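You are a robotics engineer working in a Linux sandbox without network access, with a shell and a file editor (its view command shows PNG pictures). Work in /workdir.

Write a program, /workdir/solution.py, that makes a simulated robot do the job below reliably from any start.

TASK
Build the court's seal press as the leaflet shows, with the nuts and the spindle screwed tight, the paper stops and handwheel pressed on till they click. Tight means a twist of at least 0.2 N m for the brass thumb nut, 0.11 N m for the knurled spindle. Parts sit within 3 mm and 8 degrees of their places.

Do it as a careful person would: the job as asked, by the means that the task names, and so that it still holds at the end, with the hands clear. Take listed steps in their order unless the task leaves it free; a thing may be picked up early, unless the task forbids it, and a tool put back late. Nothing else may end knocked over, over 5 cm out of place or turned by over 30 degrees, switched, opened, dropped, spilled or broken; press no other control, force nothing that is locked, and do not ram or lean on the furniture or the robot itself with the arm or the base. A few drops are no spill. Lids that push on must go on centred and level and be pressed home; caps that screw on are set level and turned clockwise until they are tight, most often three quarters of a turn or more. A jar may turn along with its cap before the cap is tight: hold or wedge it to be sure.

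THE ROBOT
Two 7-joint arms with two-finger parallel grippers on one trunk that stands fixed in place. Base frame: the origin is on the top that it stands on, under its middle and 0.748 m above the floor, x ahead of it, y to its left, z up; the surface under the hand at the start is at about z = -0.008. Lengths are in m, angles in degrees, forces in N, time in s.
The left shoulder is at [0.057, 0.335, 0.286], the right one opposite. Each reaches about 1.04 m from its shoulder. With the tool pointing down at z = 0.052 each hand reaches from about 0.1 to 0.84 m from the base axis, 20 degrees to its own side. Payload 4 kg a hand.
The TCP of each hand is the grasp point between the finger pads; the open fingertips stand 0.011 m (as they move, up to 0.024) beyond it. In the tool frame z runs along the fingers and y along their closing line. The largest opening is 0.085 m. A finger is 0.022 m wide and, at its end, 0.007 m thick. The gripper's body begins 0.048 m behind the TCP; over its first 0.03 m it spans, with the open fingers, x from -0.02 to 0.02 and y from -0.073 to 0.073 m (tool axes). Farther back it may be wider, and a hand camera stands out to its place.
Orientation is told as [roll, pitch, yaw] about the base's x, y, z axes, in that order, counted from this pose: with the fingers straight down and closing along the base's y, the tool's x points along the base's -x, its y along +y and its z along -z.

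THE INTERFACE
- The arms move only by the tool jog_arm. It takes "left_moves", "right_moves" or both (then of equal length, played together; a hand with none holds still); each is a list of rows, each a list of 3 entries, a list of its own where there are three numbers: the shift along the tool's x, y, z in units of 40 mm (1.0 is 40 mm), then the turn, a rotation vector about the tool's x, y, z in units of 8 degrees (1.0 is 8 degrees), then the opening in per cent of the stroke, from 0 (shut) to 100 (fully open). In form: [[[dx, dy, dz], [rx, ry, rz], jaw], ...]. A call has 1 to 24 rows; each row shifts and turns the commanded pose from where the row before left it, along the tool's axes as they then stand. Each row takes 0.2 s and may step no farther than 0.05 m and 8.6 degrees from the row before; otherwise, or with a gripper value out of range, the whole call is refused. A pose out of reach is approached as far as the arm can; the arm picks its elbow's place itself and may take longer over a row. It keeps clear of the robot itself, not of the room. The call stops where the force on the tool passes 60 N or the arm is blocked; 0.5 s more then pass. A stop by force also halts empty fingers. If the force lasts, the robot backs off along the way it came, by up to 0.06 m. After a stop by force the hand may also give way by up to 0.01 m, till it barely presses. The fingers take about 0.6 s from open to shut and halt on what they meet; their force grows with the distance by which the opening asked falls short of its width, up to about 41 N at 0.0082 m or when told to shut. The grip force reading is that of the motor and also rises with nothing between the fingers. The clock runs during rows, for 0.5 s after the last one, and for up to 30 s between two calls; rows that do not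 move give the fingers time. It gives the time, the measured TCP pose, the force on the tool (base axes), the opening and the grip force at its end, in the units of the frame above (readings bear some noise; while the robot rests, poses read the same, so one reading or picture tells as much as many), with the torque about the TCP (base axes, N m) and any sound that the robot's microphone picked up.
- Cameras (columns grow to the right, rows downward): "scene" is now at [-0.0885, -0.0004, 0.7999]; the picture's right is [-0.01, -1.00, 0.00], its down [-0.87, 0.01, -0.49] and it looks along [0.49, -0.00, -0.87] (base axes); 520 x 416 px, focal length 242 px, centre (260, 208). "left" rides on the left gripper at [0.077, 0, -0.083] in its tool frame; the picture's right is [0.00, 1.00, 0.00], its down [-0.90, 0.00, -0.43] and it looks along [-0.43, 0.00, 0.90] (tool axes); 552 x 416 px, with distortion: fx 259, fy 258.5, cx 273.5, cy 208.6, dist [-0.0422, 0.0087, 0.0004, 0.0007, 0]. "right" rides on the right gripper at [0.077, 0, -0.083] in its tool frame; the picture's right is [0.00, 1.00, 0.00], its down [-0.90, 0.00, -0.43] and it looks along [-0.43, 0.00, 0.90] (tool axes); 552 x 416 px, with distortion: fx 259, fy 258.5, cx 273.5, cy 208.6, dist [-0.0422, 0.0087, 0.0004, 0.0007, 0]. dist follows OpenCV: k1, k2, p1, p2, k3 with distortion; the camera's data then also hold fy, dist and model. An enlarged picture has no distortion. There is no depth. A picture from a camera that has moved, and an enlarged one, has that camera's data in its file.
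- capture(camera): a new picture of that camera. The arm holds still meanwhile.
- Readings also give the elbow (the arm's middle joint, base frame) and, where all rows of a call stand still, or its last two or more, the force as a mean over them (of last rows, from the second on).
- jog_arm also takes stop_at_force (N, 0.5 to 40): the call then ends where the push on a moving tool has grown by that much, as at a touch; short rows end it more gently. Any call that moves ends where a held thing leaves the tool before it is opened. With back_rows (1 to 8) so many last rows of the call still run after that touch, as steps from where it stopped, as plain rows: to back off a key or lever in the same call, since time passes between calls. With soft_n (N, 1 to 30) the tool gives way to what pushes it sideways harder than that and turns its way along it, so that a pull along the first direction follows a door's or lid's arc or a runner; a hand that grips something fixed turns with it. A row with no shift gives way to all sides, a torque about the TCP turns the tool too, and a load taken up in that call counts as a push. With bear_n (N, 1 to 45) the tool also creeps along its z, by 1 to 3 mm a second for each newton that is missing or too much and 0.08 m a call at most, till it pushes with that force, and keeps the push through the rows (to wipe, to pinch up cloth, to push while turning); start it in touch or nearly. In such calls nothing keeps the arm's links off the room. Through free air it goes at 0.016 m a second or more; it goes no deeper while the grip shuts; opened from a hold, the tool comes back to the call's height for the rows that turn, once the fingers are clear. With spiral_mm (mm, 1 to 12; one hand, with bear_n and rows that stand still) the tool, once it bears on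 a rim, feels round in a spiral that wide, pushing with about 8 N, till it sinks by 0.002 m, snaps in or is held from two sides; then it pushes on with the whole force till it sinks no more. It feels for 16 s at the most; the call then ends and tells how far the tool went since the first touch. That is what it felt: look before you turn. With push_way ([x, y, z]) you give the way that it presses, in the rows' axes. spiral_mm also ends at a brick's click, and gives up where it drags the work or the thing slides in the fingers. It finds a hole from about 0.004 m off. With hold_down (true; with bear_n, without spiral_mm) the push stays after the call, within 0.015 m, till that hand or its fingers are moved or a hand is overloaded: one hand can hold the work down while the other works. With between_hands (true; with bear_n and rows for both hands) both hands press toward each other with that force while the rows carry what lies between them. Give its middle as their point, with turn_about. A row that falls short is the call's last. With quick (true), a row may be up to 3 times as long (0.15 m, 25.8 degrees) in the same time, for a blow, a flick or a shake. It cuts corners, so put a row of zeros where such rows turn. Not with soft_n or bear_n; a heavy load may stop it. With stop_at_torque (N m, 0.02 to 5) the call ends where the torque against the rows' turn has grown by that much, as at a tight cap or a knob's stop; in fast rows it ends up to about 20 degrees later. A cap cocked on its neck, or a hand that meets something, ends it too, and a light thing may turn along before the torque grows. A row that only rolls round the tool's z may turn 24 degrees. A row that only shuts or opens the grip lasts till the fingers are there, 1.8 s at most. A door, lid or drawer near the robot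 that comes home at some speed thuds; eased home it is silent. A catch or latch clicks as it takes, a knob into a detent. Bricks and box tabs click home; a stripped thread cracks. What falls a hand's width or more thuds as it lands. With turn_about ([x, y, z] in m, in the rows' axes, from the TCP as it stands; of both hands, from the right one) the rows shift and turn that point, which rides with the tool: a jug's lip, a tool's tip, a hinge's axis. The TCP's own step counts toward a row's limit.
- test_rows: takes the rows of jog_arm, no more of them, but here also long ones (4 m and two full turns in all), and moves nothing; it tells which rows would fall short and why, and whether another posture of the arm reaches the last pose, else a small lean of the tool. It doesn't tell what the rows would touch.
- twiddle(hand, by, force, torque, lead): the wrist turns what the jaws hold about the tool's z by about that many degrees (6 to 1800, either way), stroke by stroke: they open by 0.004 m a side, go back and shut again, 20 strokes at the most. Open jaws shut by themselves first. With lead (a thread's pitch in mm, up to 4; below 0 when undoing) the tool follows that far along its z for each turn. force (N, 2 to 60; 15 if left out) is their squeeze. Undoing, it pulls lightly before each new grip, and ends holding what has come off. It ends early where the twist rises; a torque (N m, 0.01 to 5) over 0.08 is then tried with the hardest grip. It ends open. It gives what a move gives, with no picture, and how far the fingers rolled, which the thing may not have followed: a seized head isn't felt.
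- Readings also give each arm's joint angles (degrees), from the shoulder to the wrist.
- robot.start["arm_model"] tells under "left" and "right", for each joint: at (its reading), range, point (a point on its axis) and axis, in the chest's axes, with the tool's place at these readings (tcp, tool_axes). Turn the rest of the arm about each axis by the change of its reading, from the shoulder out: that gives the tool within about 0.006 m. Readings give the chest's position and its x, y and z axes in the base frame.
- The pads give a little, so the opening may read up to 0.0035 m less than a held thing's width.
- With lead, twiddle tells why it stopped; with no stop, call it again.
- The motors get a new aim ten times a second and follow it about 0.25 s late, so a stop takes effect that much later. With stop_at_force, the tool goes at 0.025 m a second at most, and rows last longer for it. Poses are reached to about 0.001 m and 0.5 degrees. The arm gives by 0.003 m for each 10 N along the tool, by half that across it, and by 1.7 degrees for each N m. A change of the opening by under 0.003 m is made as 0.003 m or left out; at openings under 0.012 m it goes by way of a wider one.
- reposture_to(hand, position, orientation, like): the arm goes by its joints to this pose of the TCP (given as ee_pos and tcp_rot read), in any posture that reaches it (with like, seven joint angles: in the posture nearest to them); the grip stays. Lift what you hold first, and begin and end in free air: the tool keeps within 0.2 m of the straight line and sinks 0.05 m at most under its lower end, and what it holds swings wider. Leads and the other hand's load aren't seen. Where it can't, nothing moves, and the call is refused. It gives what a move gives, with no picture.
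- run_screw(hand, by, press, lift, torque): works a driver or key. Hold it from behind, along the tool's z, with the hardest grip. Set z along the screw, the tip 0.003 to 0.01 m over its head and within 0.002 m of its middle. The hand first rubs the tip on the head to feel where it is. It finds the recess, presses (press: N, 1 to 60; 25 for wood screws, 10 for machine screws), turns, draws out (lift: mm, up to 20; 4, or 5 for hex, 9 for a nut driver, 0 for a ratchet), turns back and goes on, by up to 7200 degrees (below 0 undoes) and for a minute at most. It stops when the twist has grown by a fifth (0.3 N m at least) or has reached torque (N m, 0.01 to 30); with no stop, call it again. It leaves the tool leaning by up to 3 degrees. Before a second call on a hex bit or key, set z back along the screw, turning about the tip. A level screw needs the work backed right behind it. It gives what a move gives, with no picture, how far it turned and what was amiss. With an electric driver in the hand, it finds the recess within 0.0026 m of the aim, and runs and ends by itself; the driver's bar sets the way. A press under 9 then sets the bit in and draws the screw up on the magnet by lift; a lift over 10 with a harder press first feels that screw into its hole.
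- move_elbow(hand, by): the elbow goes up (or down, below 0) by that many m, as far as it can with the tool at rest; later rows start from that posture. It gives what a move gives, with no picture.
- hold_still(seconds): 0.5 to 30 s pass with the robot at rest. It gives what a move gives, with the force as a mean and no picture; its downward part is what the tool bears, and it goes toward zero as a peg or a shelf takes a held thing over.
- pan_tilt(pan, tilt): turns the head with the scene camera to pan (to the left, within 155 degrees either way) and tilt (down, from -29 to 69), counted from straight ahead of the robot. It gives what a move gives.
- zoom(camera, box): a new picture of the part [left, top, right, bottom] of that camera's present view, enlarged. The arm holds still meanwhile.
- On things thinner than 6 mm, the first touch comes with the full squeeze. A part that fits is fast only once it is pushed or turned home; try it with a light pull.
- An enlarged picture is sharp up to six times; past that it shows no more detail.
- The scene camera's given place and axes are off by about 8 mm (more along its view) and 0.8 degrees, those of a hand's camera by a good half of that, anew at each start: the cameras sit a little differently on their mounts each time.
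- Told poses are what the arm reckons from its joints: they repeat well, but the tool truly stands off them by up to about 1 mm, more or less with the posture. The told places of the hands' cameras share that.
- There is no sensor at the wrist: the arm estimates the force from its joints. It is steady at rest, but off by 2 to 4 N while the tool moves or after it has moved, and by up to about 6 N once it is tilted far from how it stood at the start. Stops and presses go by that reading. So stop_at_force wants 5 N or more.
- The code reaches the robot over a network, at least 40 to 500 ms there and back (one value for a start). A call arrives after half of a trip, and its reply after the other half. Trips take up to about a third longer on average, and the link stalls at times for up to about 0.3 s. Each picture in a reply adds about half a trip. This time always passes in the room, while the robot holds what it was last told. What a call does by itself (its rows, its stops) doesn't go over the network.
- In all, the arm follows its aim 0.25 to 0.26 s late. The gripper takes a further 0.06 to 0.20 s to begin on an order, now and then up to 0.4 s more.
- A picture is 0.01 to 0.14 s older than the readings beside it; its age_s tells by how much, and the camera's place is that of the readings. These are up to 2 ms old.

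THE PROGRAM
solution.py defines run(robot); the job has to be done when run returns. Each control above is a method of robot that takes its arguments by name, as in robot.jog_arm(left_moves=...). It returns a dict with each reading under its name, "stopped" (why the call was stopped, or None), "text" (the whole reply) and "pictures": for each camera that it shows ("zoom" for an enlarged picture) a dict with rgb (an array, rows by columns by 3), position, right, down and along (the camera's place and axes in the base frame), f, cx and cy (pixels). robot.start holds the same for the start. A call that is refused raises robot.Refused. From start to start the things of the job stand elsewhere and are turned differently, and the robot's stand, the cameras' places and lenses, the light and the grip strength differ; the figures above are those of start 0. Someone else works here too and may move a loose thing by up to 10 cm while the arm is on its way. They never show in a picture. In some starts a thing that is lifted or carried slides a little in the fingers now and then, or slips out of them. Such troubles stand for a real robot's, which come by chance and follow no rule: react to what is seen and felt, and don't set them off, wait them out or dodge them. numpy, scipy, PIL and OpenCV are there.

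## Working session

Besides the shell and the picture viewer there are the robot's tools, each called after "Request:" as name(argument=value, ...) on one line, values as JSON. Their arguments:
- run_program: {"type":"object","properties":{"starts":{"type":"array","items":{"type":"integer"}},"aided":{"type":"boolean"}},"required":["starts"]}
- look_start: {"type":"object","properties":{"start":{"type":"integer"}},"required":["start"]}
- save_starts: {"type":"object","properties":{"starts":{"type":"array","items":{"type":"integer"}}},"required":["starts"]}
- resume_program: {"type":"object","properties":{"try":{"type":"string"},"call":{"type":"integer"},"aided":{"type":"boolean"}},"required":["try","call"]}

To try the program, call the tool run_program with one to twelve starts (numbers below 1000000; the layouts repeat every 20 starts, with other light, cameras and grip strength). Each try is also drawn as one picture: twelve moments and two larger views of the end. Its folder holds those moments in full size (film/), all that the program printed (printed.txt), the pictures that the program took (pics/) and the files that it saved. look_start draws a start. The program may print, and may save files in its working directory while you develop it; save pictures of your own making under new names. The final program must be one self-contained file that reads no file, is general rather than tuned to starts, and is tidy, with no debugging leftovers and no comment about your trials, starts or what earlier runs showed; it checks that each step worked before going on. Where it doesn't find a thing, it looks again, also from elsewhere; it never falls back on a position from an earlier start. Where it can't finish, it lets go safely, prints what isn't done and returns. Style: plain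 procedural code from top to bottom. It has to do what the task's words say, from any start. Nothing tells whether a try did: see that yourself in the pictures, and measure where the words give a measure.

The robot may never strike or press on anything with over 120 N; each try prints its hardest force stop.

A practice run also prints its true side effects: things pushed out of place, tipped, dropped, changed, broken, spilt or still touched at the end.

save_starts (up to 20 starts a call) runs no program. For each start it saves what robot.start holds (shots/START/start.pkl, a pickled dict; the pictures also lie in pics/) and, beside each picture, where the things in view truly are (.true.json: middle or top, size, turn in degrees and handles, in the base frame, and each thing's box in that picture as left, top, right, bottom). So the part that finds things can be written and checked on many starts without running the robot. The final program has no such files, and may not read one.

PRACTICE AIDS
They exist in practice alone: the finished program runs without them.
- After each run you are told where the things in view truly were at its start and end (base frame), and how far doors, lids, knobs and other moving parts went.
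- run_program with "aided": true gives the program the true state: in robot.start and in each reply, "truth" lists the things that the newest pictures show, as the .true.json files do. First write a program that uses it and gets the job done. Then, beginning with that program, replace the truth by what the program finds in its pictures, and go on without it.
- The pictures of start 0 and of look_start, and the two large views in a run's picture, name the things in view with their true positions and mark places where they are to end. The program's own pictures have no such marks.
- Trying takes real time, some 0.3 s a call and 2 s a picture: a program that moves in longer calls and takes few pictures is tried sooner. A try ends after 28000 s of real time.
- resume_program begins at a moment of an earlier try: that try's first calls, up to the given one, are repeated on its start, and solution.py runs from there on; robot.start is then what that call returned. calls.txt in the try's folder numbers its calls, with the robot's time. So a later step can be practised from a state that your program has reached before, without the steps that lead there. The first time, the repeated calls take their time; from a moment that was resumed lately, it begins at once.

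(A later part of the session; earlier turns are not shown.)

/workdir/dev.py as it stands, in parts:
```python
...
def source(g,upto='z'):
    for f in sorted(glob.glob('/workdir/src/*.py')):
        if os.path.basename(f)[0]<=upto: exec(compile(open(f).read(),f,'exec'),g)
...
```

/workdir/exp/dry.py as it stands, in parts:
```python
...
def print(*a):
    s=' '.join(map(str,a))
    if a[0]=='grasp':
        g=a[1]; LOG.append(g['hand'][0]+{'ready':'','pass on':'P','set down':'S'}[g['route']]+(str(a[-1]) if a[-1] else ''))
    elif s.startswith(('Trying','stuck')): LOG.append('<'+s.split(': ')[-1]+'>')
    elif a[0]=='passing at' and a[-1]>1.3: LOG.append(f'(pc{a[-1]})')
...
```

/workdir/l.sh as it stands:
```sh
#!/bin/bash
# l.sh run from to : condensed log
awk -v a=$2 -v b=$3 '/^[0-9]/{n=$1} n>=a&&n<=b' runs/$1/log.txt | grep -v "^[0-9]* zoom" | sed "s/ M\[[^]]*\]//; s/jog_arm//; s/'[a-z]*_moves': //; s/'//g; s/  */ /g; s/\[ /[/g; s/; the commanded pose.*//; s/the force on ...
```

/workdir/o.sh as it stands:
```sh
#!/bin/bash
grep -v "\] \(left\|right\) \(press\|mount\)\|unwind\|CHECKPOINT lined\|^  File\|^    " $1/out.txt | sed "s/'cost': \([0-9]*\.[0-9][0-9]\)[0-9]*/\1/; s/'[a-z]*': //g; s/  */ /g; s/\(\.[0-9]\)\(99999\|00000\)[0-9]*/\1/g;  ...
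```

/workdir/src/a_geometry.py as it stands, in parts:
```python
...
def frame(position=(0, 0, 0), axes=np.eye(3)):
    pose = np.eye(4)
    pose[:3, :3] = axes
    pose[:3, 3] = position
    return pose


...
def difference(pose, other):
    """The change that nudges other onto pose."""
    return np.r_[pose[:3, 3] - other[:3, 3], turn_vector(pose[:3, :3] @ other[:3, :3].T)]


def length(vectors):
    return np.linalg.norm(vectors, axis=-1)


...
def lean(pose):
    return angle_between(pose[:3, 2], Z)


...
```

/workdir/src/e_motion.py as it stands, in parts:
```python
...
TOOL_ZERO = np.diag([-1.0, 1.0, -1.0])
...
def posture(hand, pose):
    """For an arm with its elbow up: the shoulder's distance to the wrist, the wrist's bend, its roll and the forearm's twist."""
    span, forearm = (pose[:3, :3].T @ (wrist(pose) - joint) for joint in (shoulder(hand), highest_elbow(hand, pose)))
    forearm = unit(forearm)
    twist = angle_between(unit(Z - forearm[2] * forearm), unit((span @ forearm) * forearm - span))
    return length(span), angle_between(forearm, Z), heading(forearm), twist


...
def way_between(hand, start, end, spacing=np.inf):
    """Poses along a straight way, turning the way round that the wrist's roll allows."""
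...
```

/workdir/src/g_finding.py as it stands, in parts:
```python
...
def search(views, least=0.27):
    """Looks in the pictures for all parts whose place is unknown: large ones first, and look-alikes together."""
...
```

```bash
cd /workdir && cat > exp/drift.py <<'EOF'
from dev import *
import re,sys
source(globals()); R=[]
for f in sorted(glob.glob(f'runs/{sys.argv[1]}*/log.txt')):
    last={}
    for l in open(f):
        m=re.match(r'(\d+) t=\S+ (\w+) .*?\| (l|r) \[([^\]]*)\] \[([^\]]*)\].* sw=(\S+) q=\[([^\]]*)\] e=\[([^\]]*)\]',l)
        if not m: continue
        h={'l':'left','r':'right'}[m.group(3)]; p=np.array(m.group(4).split(),float); r=np.array(m.group(5).split(','),float); q=np.array(m.group(7).split(','),int); sw=float(m.group(6))
        T=frame(p,Rotation.from_euler('xyz',r,degrees=True).as_matrix()@TOOL_ZERO)
        if h in last and m.group(2)=='jog_arm':
            d=difference(T,last[h][0])
            if length(d)>40:
                w=np.array([posture(h,x) for x in [last[h][0]]+way_between(h,last[h][0],T,30)])
                R.append((abs(sw),abs(sw-last[h][1]),length(d[3:]),180-min(lean(T),lean(last[h][0])),w[:,1].min(),abs(w[:,2]).max(),w[:,0].min(),q[5]))
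                if abs(sw)>45 and abs(last[h][1])<45 or q[5]<0: print(f[9:-8],m.group(1),h[0],last[h][0][:3,3].round(),p.round(),'sw',last[h][1],sw,np.round(R[-1][2:]),q)
        last[h]=(T,sw)
R=np.array(R); print(len(R))
for nm,k in (('all',R[:,0]>=0),('tilt<30,bend>45,roll<130',(R[:,3]<30)&(R[:,4]>45)&(R[:,5]<130)),('tilt>30',R[:,3]>30),('bend<45',R[:,4]<45),('roll>130',R[:,5]>130)):
    print(nm,k.sum(),np.percentile(R[k,0],[50,90,99,100]),np.percentile(R[k,1],[50,90,99,100]))
EOF
PYTHONPATH=$PYTHONPATH:. python exp/drift.py 023 | sed 's/  */ /g'; grep -c move_elbow runs/023*/log.txt | cut -d: -f2 | tr '\n' ' '; grep -c reposture runs/023*/log.txt | cut -d: -f2 | tr '\n' ' '; grep -ho "heard: [a-z ,]*" runs/023*/log.txt | sort | uniq -c;  grep -ho "the [a-z ]* leant on something" runs/02[23]*/log.txt | sort | uniq -c; grep -l "hardest press" runs/0[12]*/log.txt; tail -5 runs/023_start44/printed.txt; cat /tmp/dry1.txt | cut -c1-250
```

```text
start41 325 r [ 224. -312. 104.] [380. 180. 189.] sw 2.0 49.0 [116. 60. 46. 138. 301. 19.] [ -2 60 -60 102 -30 19 102]
start43 101 r [264. 275. 114.] [310. 236. 89.] sw 27.0 66.0 [ 49. 45. 36. 124. 526. 33.] [ 13 75 -71 89 43 33 43]
start49 224 l [255. 288. 123.] [ 380. -180. 191.] sw 1.0 49.0 [116. 60. 54. 137. 342. 19.] [ -1 59 -59 101 -29 19 101]
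start49 516 r [ 381. -192. 320.] [ 380. -181. 321.] sw 29.0 165.0 [ 79. 82. 33. 173. 302. 81.] [ 137 -123 19 129 66 81 176]
2212
all 2212 [ 7. 18. 35.89 165. ] [ 5. 16. 44.89 136. ]
tilt<30,bend>45,roll<130 586 [ 6. 20. 33.15 40. ] [ 7. 15. 22.15 35. ]
tilt>30 406 [ 6. 22. 65.15 165. ] [ 4. 15. 38.9 136. ]
bend<45 1325 [ 7. 17. 32. 165.] [ 3. 14. 44.76 136. ]
roll>130 184 [ 10. 33. 49. 165.] [ 22.5 45.7 53. 136. ]
25 12 16 15 11 14 14 16 14 14 13 16 9 2 2 2 2 2 3 2 2 3 2 2       3 heard: snap
     33 heard: snap 
      1 heard: thud 
      9 the right upper arm leant on something
runs/023_start44/log.txt
runs/023_start49/log.txt
 0 
    thumb nut[261 166]90[ 277 -129]90 lS15,lS8,lS8,lS8,<the thumb nut cannot be turned upright.>,rS15,rS37,r 46s
    thumb nut[ 235 -127]180 rS45,rS38,r 29s
    spindle[391 -71]90 rP38 133s
    handwheel[ 320 -384]90 rS15,rS38,r 66s T=324
 1 
    paper stop[ 255 -138]180 rP15 33s
    thumb nut[210 366]0 lS30,l 48s
    spindle[ 303 -225]90 rP15 55s
    handwheel[272 -16]0 lS15,l 89s T=343
 2 
    guide bar[ 455 -125]0 <there is no room to grasp the guide bar.>,GIVEUP 456s
    thumb nut[ 421 -180]90 rS,<the thumb nut cannot be turned upright.>,rS8,rS38,r 172s
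    handwheel[ 176 -139]180 rS38,rS,<the handwheel cannot be turned upright.>,lS8,lS38,l 61s T=780
 3 
    paper stop[169 173]180[ 144 -263]180 lP22 34s
    brass pillar[ 320 -354]0 rP15 25s
    thumb nut[166 302]180 lS52,lS,<the thumb nut cannot be turned upright.>,lS8,rS15,rS,rS8,lS15,lS45,l 259s
    handwheel[149 360]90 lS38,lS,lS60,<stuck left>,<the left hand finds no clear way.>,rS30,rS,<the handwheel cannot be turned upright.>,rS8,rS15,rS38,r 271s T=696
 4 
    black pillar[167 166]90[161 432]0 rP22,<stuck right>,<the right hand finds no clear way.>,lP30 46s
    brass pillar[ 94 -49]90[ 149 -320]0 lP8 26s
    handwheel[101 112]180 rS38,rS45,rS,<the handwheel cannot be turned upright.>,lS,lS8,rS22,rS8,rS15,GIVEUP 354s T=500
 5  T=105
 6 
    spindle[219  57]73 lP40,<stuck left>,<the left hand finds no clear way.>,GIVEUP 60s T=117
 7 
    paper stop[195   3]180[ 263 -390]90 lP8 32s
    thumb nut[ 370 -286]0[296 100]90 lS8,lS,<the thumb nut cannot be turned upright.>,lS38,l 51s T=123
 8 
    paper stop[205 -53]180 lP 27s
    counter die[ 137 -408]180 rS45,<stuck right>,<the right hand finds no clear way.>,rS,<the counter die cannot be turned upright.>,lS15,lS,rS8,rS30,rS38,r 325s
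    bridge[108 161]0 <there is no room to grasp the bridge.>,GIVEUP 19s
    thumb nut[289 296]0[175 143]90 lS38,<stuck left>,<the left hand finds no clear way.>,r 82s
    thumb nut[111 181]90 lS30,lS38,<stuck left>,<the left hand finds no clear way.>,GIVEUP 298s T=816
 9 
    counter die[362 -52]180 rS45,rS,rS,rS,<the counter die cannot be turned upright.>,lS15,lS38,l 45s
    thumb nut[ 202 -235]180 rS53,rS,<the thumb nut cannot be turned upright.>,lS8,rS52,r 98s T=201
10 
    paper stop[187 109]180 rP,(pc1.83) 32s
    thumb nut[ 253 -140]90[262 228]90 rS23,rS,<the thumb nut cannot be turned upright.>,lS8,lS38,l 53s T=133
11 
    counter die[394  69]90 lS,<the counter die cannot be turned upright.>,rS8,rS38,<stuck right>,<the right hand finds no clear way.>,r 131s
    thumb nut[220 368]180[ 149 -221]180 rS45,lS15,lS38,<stuck left>,<the left hand finds no clear way.>,lS45,rS15,rS,<the thumb nut cannot be turned upright.>,lS37,l 94s
    thumb nut[243 311]90 lS38,<stuck left>,<the left hand finds no clear way.>,<stuck left>,<the left hand finds no clear way.>,l 27s
    handwheel[156 392]90 lS38,lS38,<stuck left>,<the left hand finds no clear way.>,<stuck left>,<the left hand finds no clear way.>,l 39s T=363
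12 
    paper stop[415 284]180[315 327]90 lP8 35s
    counter die[ 235 -394]180 rS45,rS8,rS,<the counter die cannot be turned upright.>,lS15,lS,lS8,lS7,rS38,rS37,r 147s
    handwheel[223 -51]180 rS38,<stuck right>,<the right hand finds no clear way.>,lS15,lS,<the handwheel cannot be turned upright.>,rS22,rS,rS8,lS53,l 98s T=341
13 
    paper stop[162 338]90[417  27]180 lP 27s
    thumb nut[142  63]90 lS38,<stuck left>,<the left hand finds no clear way.>,<stuck left>,<the left hand finds no clear way.>,<stuck left>,<the left hand finds no clear way.>,l 47s T=139
14 
    paper stop[ 222 -186]90[360 -73]180 rP 32s
    handwheel[295 336]180 lS45,lS8,lS7,lS8,<the handwheel cannot be turned upright.>,rS7,rS38,r 23s T=125
15  T=46
16 
    counter die[ 134 -101]90 lS,<the counter die cannot be turned upright.>,rS8,rS,lS15,lS8,rS15,rS37,rS38,lS7,lS37,l 211s
    thumb nut[184 101]180[157 -94]0 lS45,<stuck left>,<the left hand finds no clear way.>,<stuck left>,<the left hand finds no clear way.>,<stuck left>,<the left hand finds no clear way.>,l 40s
    thumb nut[113 118]90 rS,<the thumb nut cannot be turned upright.>,rS8,rS45,<stuck right>,<the right hand finds no clear way.>,r 85s
    handwheel[ 218 -177]180 rS45,<stuck right>,<the right hand finds no clear way.>,rS23,rS8,<the handwheel cannot be turned upright.>,rS,lS15,lS,lS8,lS7,lS38,<stuck left>,<the left hand finds no clear way.>,rS15,r 130s T=524
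17 
    counter die[168 251]180 lS45,lS,lS37,<stuck left>,<the left hand finds no clear way.>,lS38,rS52,<the counter die cannot be turned upright.>,rS38,rS37,<stuck right>,<the right hand finds no clear way.>,lS30,rS45,r 224s
    handwheel[294 219]90 lS8,lS,<the handwheel cannot be turned upright.>,rS8,rS,lS38,lS37,l 105s T=363
18 
    counter die[299  -1]90 rS,<the counter die cannot be turned upright.>,lS15,lS38,<stuck left>,<the left hand finds no clear way.>,rS38,r 110s
    thumb nut[ 177 -179]180 rS45,<stuck right>,<the right hand finds no clear way.>,lS15,lS38,<stuck left>,<the left hand finds no clear way.>,l 55s T=203
19 
    thumb nut[211 359]90 lS45,<stuck left>,<the left hand finds no clear way.>,GIVEUP 139s T=184
```

```bash
cd /workdir && ./l.sh 023_start59 286 296 | sed 's/ sw=.* e=[^]]*\]//' | cut -c1-150; ./l.sh 023_start59 311 313 | sed 's/ sw=.* e=[^]]*\]//'| cut -c1-150; echo;  ./l.sh 023_start56 615 627 | sed 's/ sw=.* e=[^]]*\]//' ; grep -h "] hold" runs/023*/out.txt | wc -l; python - <<'EOF'
import glob,re,collections,numpy as np
W=collections.defaultdict(list)
for f in sorted(glob.glob('/workdir/runs/023*/out.txt')):
    w=None
    for l in open(f):
        if 'CHECKPOINT' in l: n=l.split('CHECKPOINT')[1].strip()
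        if '] grasp' in l: w=float(re.search(r"'width': ([\d.]+)",l).group(1))
        if '] hold' in l and w: W[n,round(w,1)].append(float(re.search(r' o ([\d.]+)',l).group(1))-w); w=None
for k,v in W.items(): print(k,len(v),np.percentile(v,[0,50,100]).round(1),end='; ')
EOF
grep -h "twiddle" runs/023*/log.txt | grep -o "| [lr]\| sw=[-0-9]*\| e=[^]]*" | paste - - - | awk '{gsub(/[=,\[]/," "); if($2=="r"){if($7<a)a=$7} else if($7>b)b=$7; if($4>s)s=$4; if($4<t)t=$4} END{print a,b,s,t}'
```

```text
287 t=593.7 {16} | l [411.3 176. 123.7] [-0.1 -0.3 60.2] F[-2.4 -0.4 2.5] o=85.2
 # inspect left guide bar 0.71 lean 3.0 moved [0.54 0.01 0.41] settle [0. 0. -0.58] TRUE err [0.8 -0. -0.2] tilt 0
 # grasp {cost: 1.831946761782851 hand: left route: pass on width: 23.7 wide: 35.7} [0.5 0.05 0.86 30. 0. 19.65] tilt 30
289 t=601.4 {24} | l [411.9 162.7 97.1] [14.9 -19.8 -132.0] F[-0.9 1.2 0.9] o=35.6
290 t=603.9 {8} | l [412.2 160.3 90.2] [0.0 -29.8 -92.2] F[0.2 -0.7 1.1] o=35.6
291 t=605.5 {4} | l [410.9 160.6 61.2] [0.0 -29.8 -92.2] F[0.2 -0.3 1.3] o=35.6
 # last look 0.78 [-0.2 -0.21 0.01 -0. 0. -0.03]
293 t=607.7 {4 stop_at_force: 10} | l [411.3 159.6 45.8] [0.0 -29.9 -92.1] F[-0.5 0.3 1.6] o=35.6
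294 t=609.2 {1} | l [411.5 159.5 45.9] [0.0 -29.8 -92.2] F[-0.5 0.3 1.5] o=0.0
295 t=610.6 {1} | l [411.4 159.5 45.9] [0.0 -29.8 -92.2] F[-0.6 0.3 1.5] o=36.0
296 t=612.6 {6} | l [411.4 159.5 91.3] [0.0 -29.8 -92.2] F[-0.6 1.0 0.9] o=36.0
 # last look 0.76 [-0.31 -0.15 -0.01 0.01 0. 0.02]
312 t=648.9 {4 stop_at_force: 10} | l [411.1 159.7 45.7] [-0.1 -30.1 -92.2] F[-0.4 0.1 0.3] o=35.6
313 t=650.3 {1} | l [410.9 159.5 45.6] [-0.1 -30.1 -92.2] F[-0.4 0.0 0.3] o=0.0

 # hold 0.67 [0.03 -0.05 -0.18 0.05 0.45 -0. ] o 25.5 TRUE err [0.6 -0.5 0.2] tilt 38
616 t=1408.4 {22} | r [272. -23.4 194.9] [0.0 -0.7 -124.3] F[1.2 -0.9 -0.1] o=25.5
617 t=1409.8 {4} | r [271.2 -23.1 173.8] [0.0 -0.7 -124.3] F[2.8 -1.8 0.6] o=25.5
 # press right 0.77 [-0.15 0.48 0.05 0. 0. -0.07]
 # hold 0.55 [0.18 0.02 3.31 -0.05 -0.28 0. ] o 25.5 TRUE err [-0.1 0. 0.1] tilt 1
620 t=1412.6 {4} | r [271.3 -23. 166.5] [-0.3 -0.3 -124.3] F[2.7 -1.1 1.3] o=25.5
621 t=1414.8 {7 stop_at_force: 9} | r [271.2 -22.6 153.3] [-0.3 -0.3 -124.3] F[2.3 -0.6 2.4] o=25.5 >> row7: FORCE
 # slid 2.67 [2.3 -0.6 2.4] False
622 t=1422.1 {10 bear_n: 12 spiral_mm: 3} | r [270.7 -23.3 153.3] [0.0 1.3 -124.7] F[2.1 -0.4 1.6] o=25.5 >> the right tool went since the first touch: [-0.0005 -0.0006 -0.0001] / row
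623 t=1423.4 {2 stop_at_force: 9} | r [270.7 -23.3 153.3] [0.0 1.3 -124.7] F[2.1 -0.5 1.3] o=25.5 >> row2: FORCE
 # slid 2.68 [2.1 -0.5 1.3] False
624 t=1430.5 {10 bear_n: 12 spiral_mm: 3} | r [270.4 -23.4 153.3] [0.3 2.1 -125.1] F[3.9 0.0 -0.1] o=25.5 >> the right tool went since the first touch: [-0.0003 -0.0001 0.0] / row10: 
625 t=1431.7 {2 stop_at_force: 9} | r [270.4 -23.4 153.3] [0.3 2.1 -125.0] F[2.0 0.0 1.2] o=25.5 >> row2: FORCE
 # slid 2.7 [2. 0. 1.2] False
626 t=1449.0 {10 bear_n: 12 spiral_mm: 3} | r [270.2 -23.6 153. ] [0.5 2.5 -124.8] F[1.7 0.2 9.9] o=25.5 >> the right tool went since the first touch: [-0.0001 -0.0001 -0.0002]
627 t=1450.6 {5} | r [271.4 -23.4 190.6] [0.1 -0.8 -125.1] F[2.8 0.2 1.3] o=25.5
 # set down [0. 0. -1. 191.76 123.09 64.14] lean 0
488
('paper stop', 6.0) 19 [-0.1  0.   0.1]; ('counter die', 38.0) 13 [-0.8 -0.3  0.1]; ('seal die', 12.0) 12 [-0.5 -0.1  0.1]; ('black pillar', 19.8) 25 [-1.6 -1.3 -0.9]; ('guide bar', 23.7) 12 [0.2 0.3 0.4]; ('brass pillar', 19.8) 26 [-1.6 -1.4 -0.9]; ('bridge', 29.4) 12 [0.5 0.6 0.7]; ('thumb nut', 26.5) 40 [-1.4 -0.9 -0.8]; ('thumb nut', 14.1) 9 [0. 0. 0.]; ('spindle', 11.0) 13 [-0.2  0.2  0.3]; ('handwheel', 53.4) 12 [-0.4  0.2  0.6]; ('paper stop', 28.0) 4 [-0.1  0.1  0.1]; ('paper stop', 13.0) 8 [-0.3 -0.3 -0.1]; ('spindle', 26.0) 2 [-0.5 -0.5 -0.5]; ('spindle', 48.0) 1 [0.1 0.1 0.1]; -246 383 58 -45
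```

```bash
cd /workdir && cat > exp/stats.py <<'EOF'
import glob,re,collections,sys,numpy as np
W=collections.defaultdict(list)
for f in sorted(glob.glob(f'/workdir/runs/{sys.argv[1]}*/out.txt')):
    for l in open(f):
        if 'CHECKPOINT' in l: n=l.split('CHECKPOINT')[1].strip(); first=True
        t=l.split('] ',1)[1] if '] ' in l else ''
        if t.startswith('slid'): W['slid',n].append(float(t.split()[1]))
        if t.startswith('seat'):
            m=re.match(r'seat [a-z ]*([\d.]+) ([\d.]+) \[([^\]]*)\]',t); e=np.array(m.group(3).split(),float)
            W['seatsup',n].append(float(m.group(1))); W['seatxy',n].append(np.hypot(*e[:2])); W['seatz' if first else 'seatz2',n].append(e[2]); first=False
        if t.startswith('hold'): W['hold',n].append(float(t.split()[1]))
        if t.startswith('passing 0'): W['passing',n].append(float(t.split()[1]))
        if t.startswith('last look'): W['last',n].append(float(t.split()[2]))
        if t.startswith('inspect'): W['inspect',n].append(float(re.search(r' ([\d.]+) lean',t).group(1)))
        if t.startswith('pushed') and 'True' in t: W['push',n].append(float(t.split()[1]))
for kind in sys.argv[2:]:
    print(kind,end=': ')
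    for (k,n),v in W.items():
        if k==kind: print(n.split()[0][:3]+n.split()[-1][0],len(v),'/'.join(f'{x:.2g}' for x in np.percentile(v,[0,10,50,90,100]).round(2)),end='; ')
    print()
EOF
python exp/stats.py 023 slid seatz seatxy seatsup hold passing last inspect push
```

```text
slid: paps 37 -3.3/-2.6/-1.1/7.3/7.9; coud 13 -0.42/-0.18/0.1/0.33/2; sead 12 -1.3/-1.2/-0.96/-0.24/0; blap 28 -0.93/-0.54/0.2/40/89; guib 20 -1.5/-1.2/0.32/42/54; brap 24 -0.7/-0.33/0.24/0.72/0.84; brib 16 -0.11/0.42/1.4/9.1/11; thun 24 -1.1/-1/-0.6/-0.24/0.17; spis 15 -1.2/-1.1/-0.66/2.7/2.7; hanh 13 -2.4/-2.1/-0.79/-0.19/4.4; 
seatz: paps 24 -0.92/-0.58/0.96/2.9/4.8; coud 12 -0.5/-0.49/-0.1/0.24/0.54; sead 12 -0.68/-0.42/-0.24/0.22/0.48; blap 24 0.04/0.25/0.58/1.1/1.6; guib 12 -0.98/-0.84/-0.64/-0.17/0.26; brap 24 -0.18/0.3/0.73/1/1.2; brib 12 0.58/0.79/1.4/1.8/1.9; thun 24 -1.9/8.3/8.8/9.3/9.4; spis 12 9.1/9.3/9.8/10/10; hanh 12 0.15/0.36/1.1/1.6/1.7; 
seatxy: paps 29 0.05/0.18/0.46/0.89/1.1; coud 12 0.03/0.2/0.27/0.49/0.99; sead 12 0.25/0.27/0.87/1.2/1.2; blap 24 0.17/0.2/0.49/0.85/1.2; guib 12 0.04/0.16/0.65/1.1/1.2; brap 25 0.11/0.18/0.36/0.61/0.77; brib 12 0.17/0.22/0.75/1.1/1.3; thun 102 0.08/0.51/0.98/1.6/1.8; spis 48 0.16/0.26/0.53/0.87/1.1; hanh 24 0.11/0.12/0.36/0.69/0.92; 
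seatsup: paps 29 0.56/0.59/0.65/0.71/0.73; coud 12 0.54/0.6/0.63/0.71/0.73; sead 12 0.64/0.67/0.7/0.74/0.75; blap 24 0.78/0.79/0.84/0.86/0.89; guib 12 0.68/0.7/0.73/0.76/0.78; brap 25 0.01/0.79/0.83/0.87/0.89; brib 12 0.68/0.69/0.74/0.75/0.77; thun 102 0.11/0.51/0.56/0.6/0.62; spis 48 0.56/0.58/0.63/0.68/0.71; hanh 24 0.48/0.48/0.51/0.52/0.53; 
hold: paps 103 0.34/0.49/0.57/0.64/0.72; coud 25 0.66/0.68/0.73/0.78/0.79; sead 24 0.64/0.64/0.68/0.74/0.75; blap 72 0.5/0.57/0.64/0.73/0.78; guib 24 0.63/0.65/0.69/0.73/0.75; brap 66 0.35/0.67/0.73/0.78/0.81; brib 24 0.6/0.65/0.68/0.71/0.74; thun 73 0.5/0.6/0.66/0.7/0.76; spis 53 0.41/0.54/0.63/0.69/0.77; hanh 24 0.39/0.44/0.48/0.51/0.54; 
passing: paps 24 0.4/0.45/0.5/0.56/0.59; brap 8 0.64/0.65/0.7/0.79/0.8; spis 12 0.59/0.6/0.66/0.7/0.7; blap 11 0.57/0.64/0.69/0.74/0.77; 
last: paps 32 0.16/0.56/0.62/0.71/0.75; coud 13 0.64/0.67/0.71/0.78/0.78; sead 14 0.6/0.61/0.66/0.72/0.77; blap 26 0.1/0.57/0.69/0.76/0.81; guib 15 0.65/0.67/0.7/0.75/0.78; brap 27 0.53/0.6/0.7/0.76/0.79; brib 12 0.55/0.63/0.67/0.73/0.74; thun 53 0.06/0.47/0.54/0.63/0.68; spis 17 0.46/0.5/0.55/0.61/0.63; hanh 12 0.35/0.39/0.44/0.47/0.47; 
inspect: paps 32 0.31/0.42/0.48/0.56/0.61; coud 13 0.47/0.48/0.56/0.68/0.76; sead 16 0.05/0.26/0.53/0.57/0.63; blap 26 0.45/0.48/0.56/0.64/0.67; guib 15 0.58/0.64/0.69/0.73/0.78; brap 27 0.44/0.51/0.58/0.64/0.74; brib 12 0.39/0.42/0.57/0.63/0.63; thun 54 0.22/0.36/0.45/0.55/0.58; spis 17 0.38/0.39/0.43/0.48/0.52; hanh 12 0.34/0.39/0.42/0.47/0.48; 
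push: paps 5 20/20/20/20/20; hanh 12 30/31/40/40/40; 
```

```bash
cd /workdir && for d in runs/023*; do awk '/CHECKPOINT handwheel/{p=1} p&&/pushed/{printf "%s:%s ", $4,$NF}' $d/out.txt; echo; done | sort | uniq -c; n=$(grep pushed runs/023_start47/out.txt | tail -1 | sed 's/^.//; s/ .*//'); ./l.sh 023_start47 $((n-5)) $n | sed 's/ sw=.* e=[^]]*\]//' | grep -v pushed | cut -c1-150; grep -h "hardest\|force stop" runs/023_start4[47]/printed.txt runs/023_start4[47]/calls.txt | head -3; ls runs/023_start47 | grep -v "^[kc]0"; ./o.sh runs/023_start41 | awk '/CHECKPOINT thumb/{p=1} p' | grep "inspect\|grasp\|set down\|Trying" | head -24 | cut -c1-150
```

```text
     10 20:False 30:False 40:True 
      2 20:False 30:True 
587 t=1480.3 {1} | l [342.2 12.4 162.5] [0.1 -0.2 126.0] F[1.1 -0.9 1.0] o=0.0
588 t=1483.7 {24 stop_at_force: 20} | l [342.7 12. 158.3] [0.1 -0.2 126.0] F[0.5 -0.8 2.4] o=0.0 >> row14: FORCE
589 t=1484.5 {1} | l [341.9 12.7 161.8] [-0.2 0.1 125.6] F[0.2 -1.5 0.0] o=0.0
590 t=1488.6 {24 stop_at_force: 30} | l [342.5 12.3 158.4] [-0.2 0.0 125.7] F[0.7 -0.8 3.2] o=0.0 >> row18: FORCE
591 t=1489.3 {1} | l [342.5 12.1 161.4] [-0.2 0.1 125.7] F[0.0 -1.2 -0.5] o=0.0
592 t=1494.4 {24 stop_at_force: 40} | l [342.5 13. 157. ] [-0.4 0.2 125.7] F[0.1 -0.4 1.6] o=0.0 >> heard: snap / row22: FORCE
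calls.txt
film
film.png
log.txt
out.txt
pics
printed.txt
solution.py
[390 736s] inspect left thumb nut 0.34 lean 1.2 moved [-0.77 0.44 -0.02] settle [0. 0. 0.2] TRUE err [-0.5 -0.4 -0.4] tilt 0
[390 736s] grasp {2.41, 'left', 'set down', 26.5, 38.5} [-0.26 -0. -0.97 1.41 0. 19.47] tilt 15
[397 750s] set down [-0.13 -0.22 -0.97 411.33 265.54 31.36] lean 0
[406 771s] inspect left thumb nut 0.37 lean 1.0 moved [0.45 0.62 0.47] settle [0. 0. 0.47] TRUE err [-0.6 0.3 -0.2] tilt 0
[406 771s] grasp {0.47, 'left', 'ready', 26.5, 38.5} [0. 0. -1. 0. -0. 21.07] tilt 0
[451 996s] inspect right thumb nut 0.44 lean 24.0 moved [0.31 0.38 1.38] settle [0. 0. 1.42] TRUE err [0.1 -0.3 1.8] tilt 22
[451 996s] grasp {5.34, 'left', 'set down', 26.5, 38.5} [-0.92 0. -0.38 6.48 0. 13.28] tilt 43
[456 1012s] Trying the thumb nut again: the thumb nut has moved.
[470 1036s] inspect left thumb nut 0.4 lean 21.5 moved [-1.13 -0.36 -0.34] settle [0. 0. -0.1] TRUE err [-1.1 -0.7 0.1] tilt 22
[470 1036s] grasp {2.89, 'left', 'set down', 26.5, 38.5} [0.5 0. -0.87 -3.8 0. 17.19] tilt 8
[478 1057s] set down [-0.13 -0.48 -0.87 402.21 107.42 30.45] lean 0
[479 1061s] Trying the thumb nut again: stopped in row 8 (left hand): the held thing left the tool; the commanded pose is now the measured one.
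[493 1094s] inspect left thumb nut 0.53 lean 89.2 moved [0.13 0.02 -0.29] settle [0. 0. -0.29] TRUE err [-0.5 -0.5 0.3] tilt 90
[493 1094s] grasp {4.22, 'left', 'set down', 14.1, 26.1} [-0. 1. 0. 0. -0.05 12.48] tilt 0
[503 1119s] set down [-0. -0. -1. 400.98 102.01 31.64] lean 90
[515 1147s] inspect left thumb nut 0.58 lean 89.9 moved [-1.59 -2.84 -0.43] settle [0. 0. -0.43] TRUE err [-0.7 -0.9 0.2] tilt 90
[515 1147s] grasp {3.82, 'left', 'set down', 14.1, 26.1} [-0. 1. 0. -0. -0.05 12.48] tilt 0
[522 1162s] set down [-0. -0. -1. 400.95 102.16 32.51] lean 90
[531 1180s] inspect left thumb nut 0.56 lean 90.1 moved [-0.34 -2.27 -1.1 ] settle [0. 0. -1.1] TRUE err [-0.3 -1.1 -0.5] tilt 90
[531 1180s] grasp {3.83, 'left', 'set down', 14.1, 26.1} [0. 1. 0. 0. -0.05 12.48] tilt 0
[538 1194s] set down [-0. -0. -1. 400.99 102.03 31.17] lean 90
[547 1213s] inspect left thumb nut 0.55 lean 90.1 moved [-0.04 -0.58 -1.31] settle [0. 0. -1.31] TRUE err [-1. -1. -0.7] tilt 90
[547 1213s] grasp {3.82, 'left', 'set down', 14.1, 26.1} [-0. 1. 0. 0. -0.05 12.48] tilt 0
[554 1227s] set down [0. -0. -1. 401.02 102.34 30.43] lean 90
```

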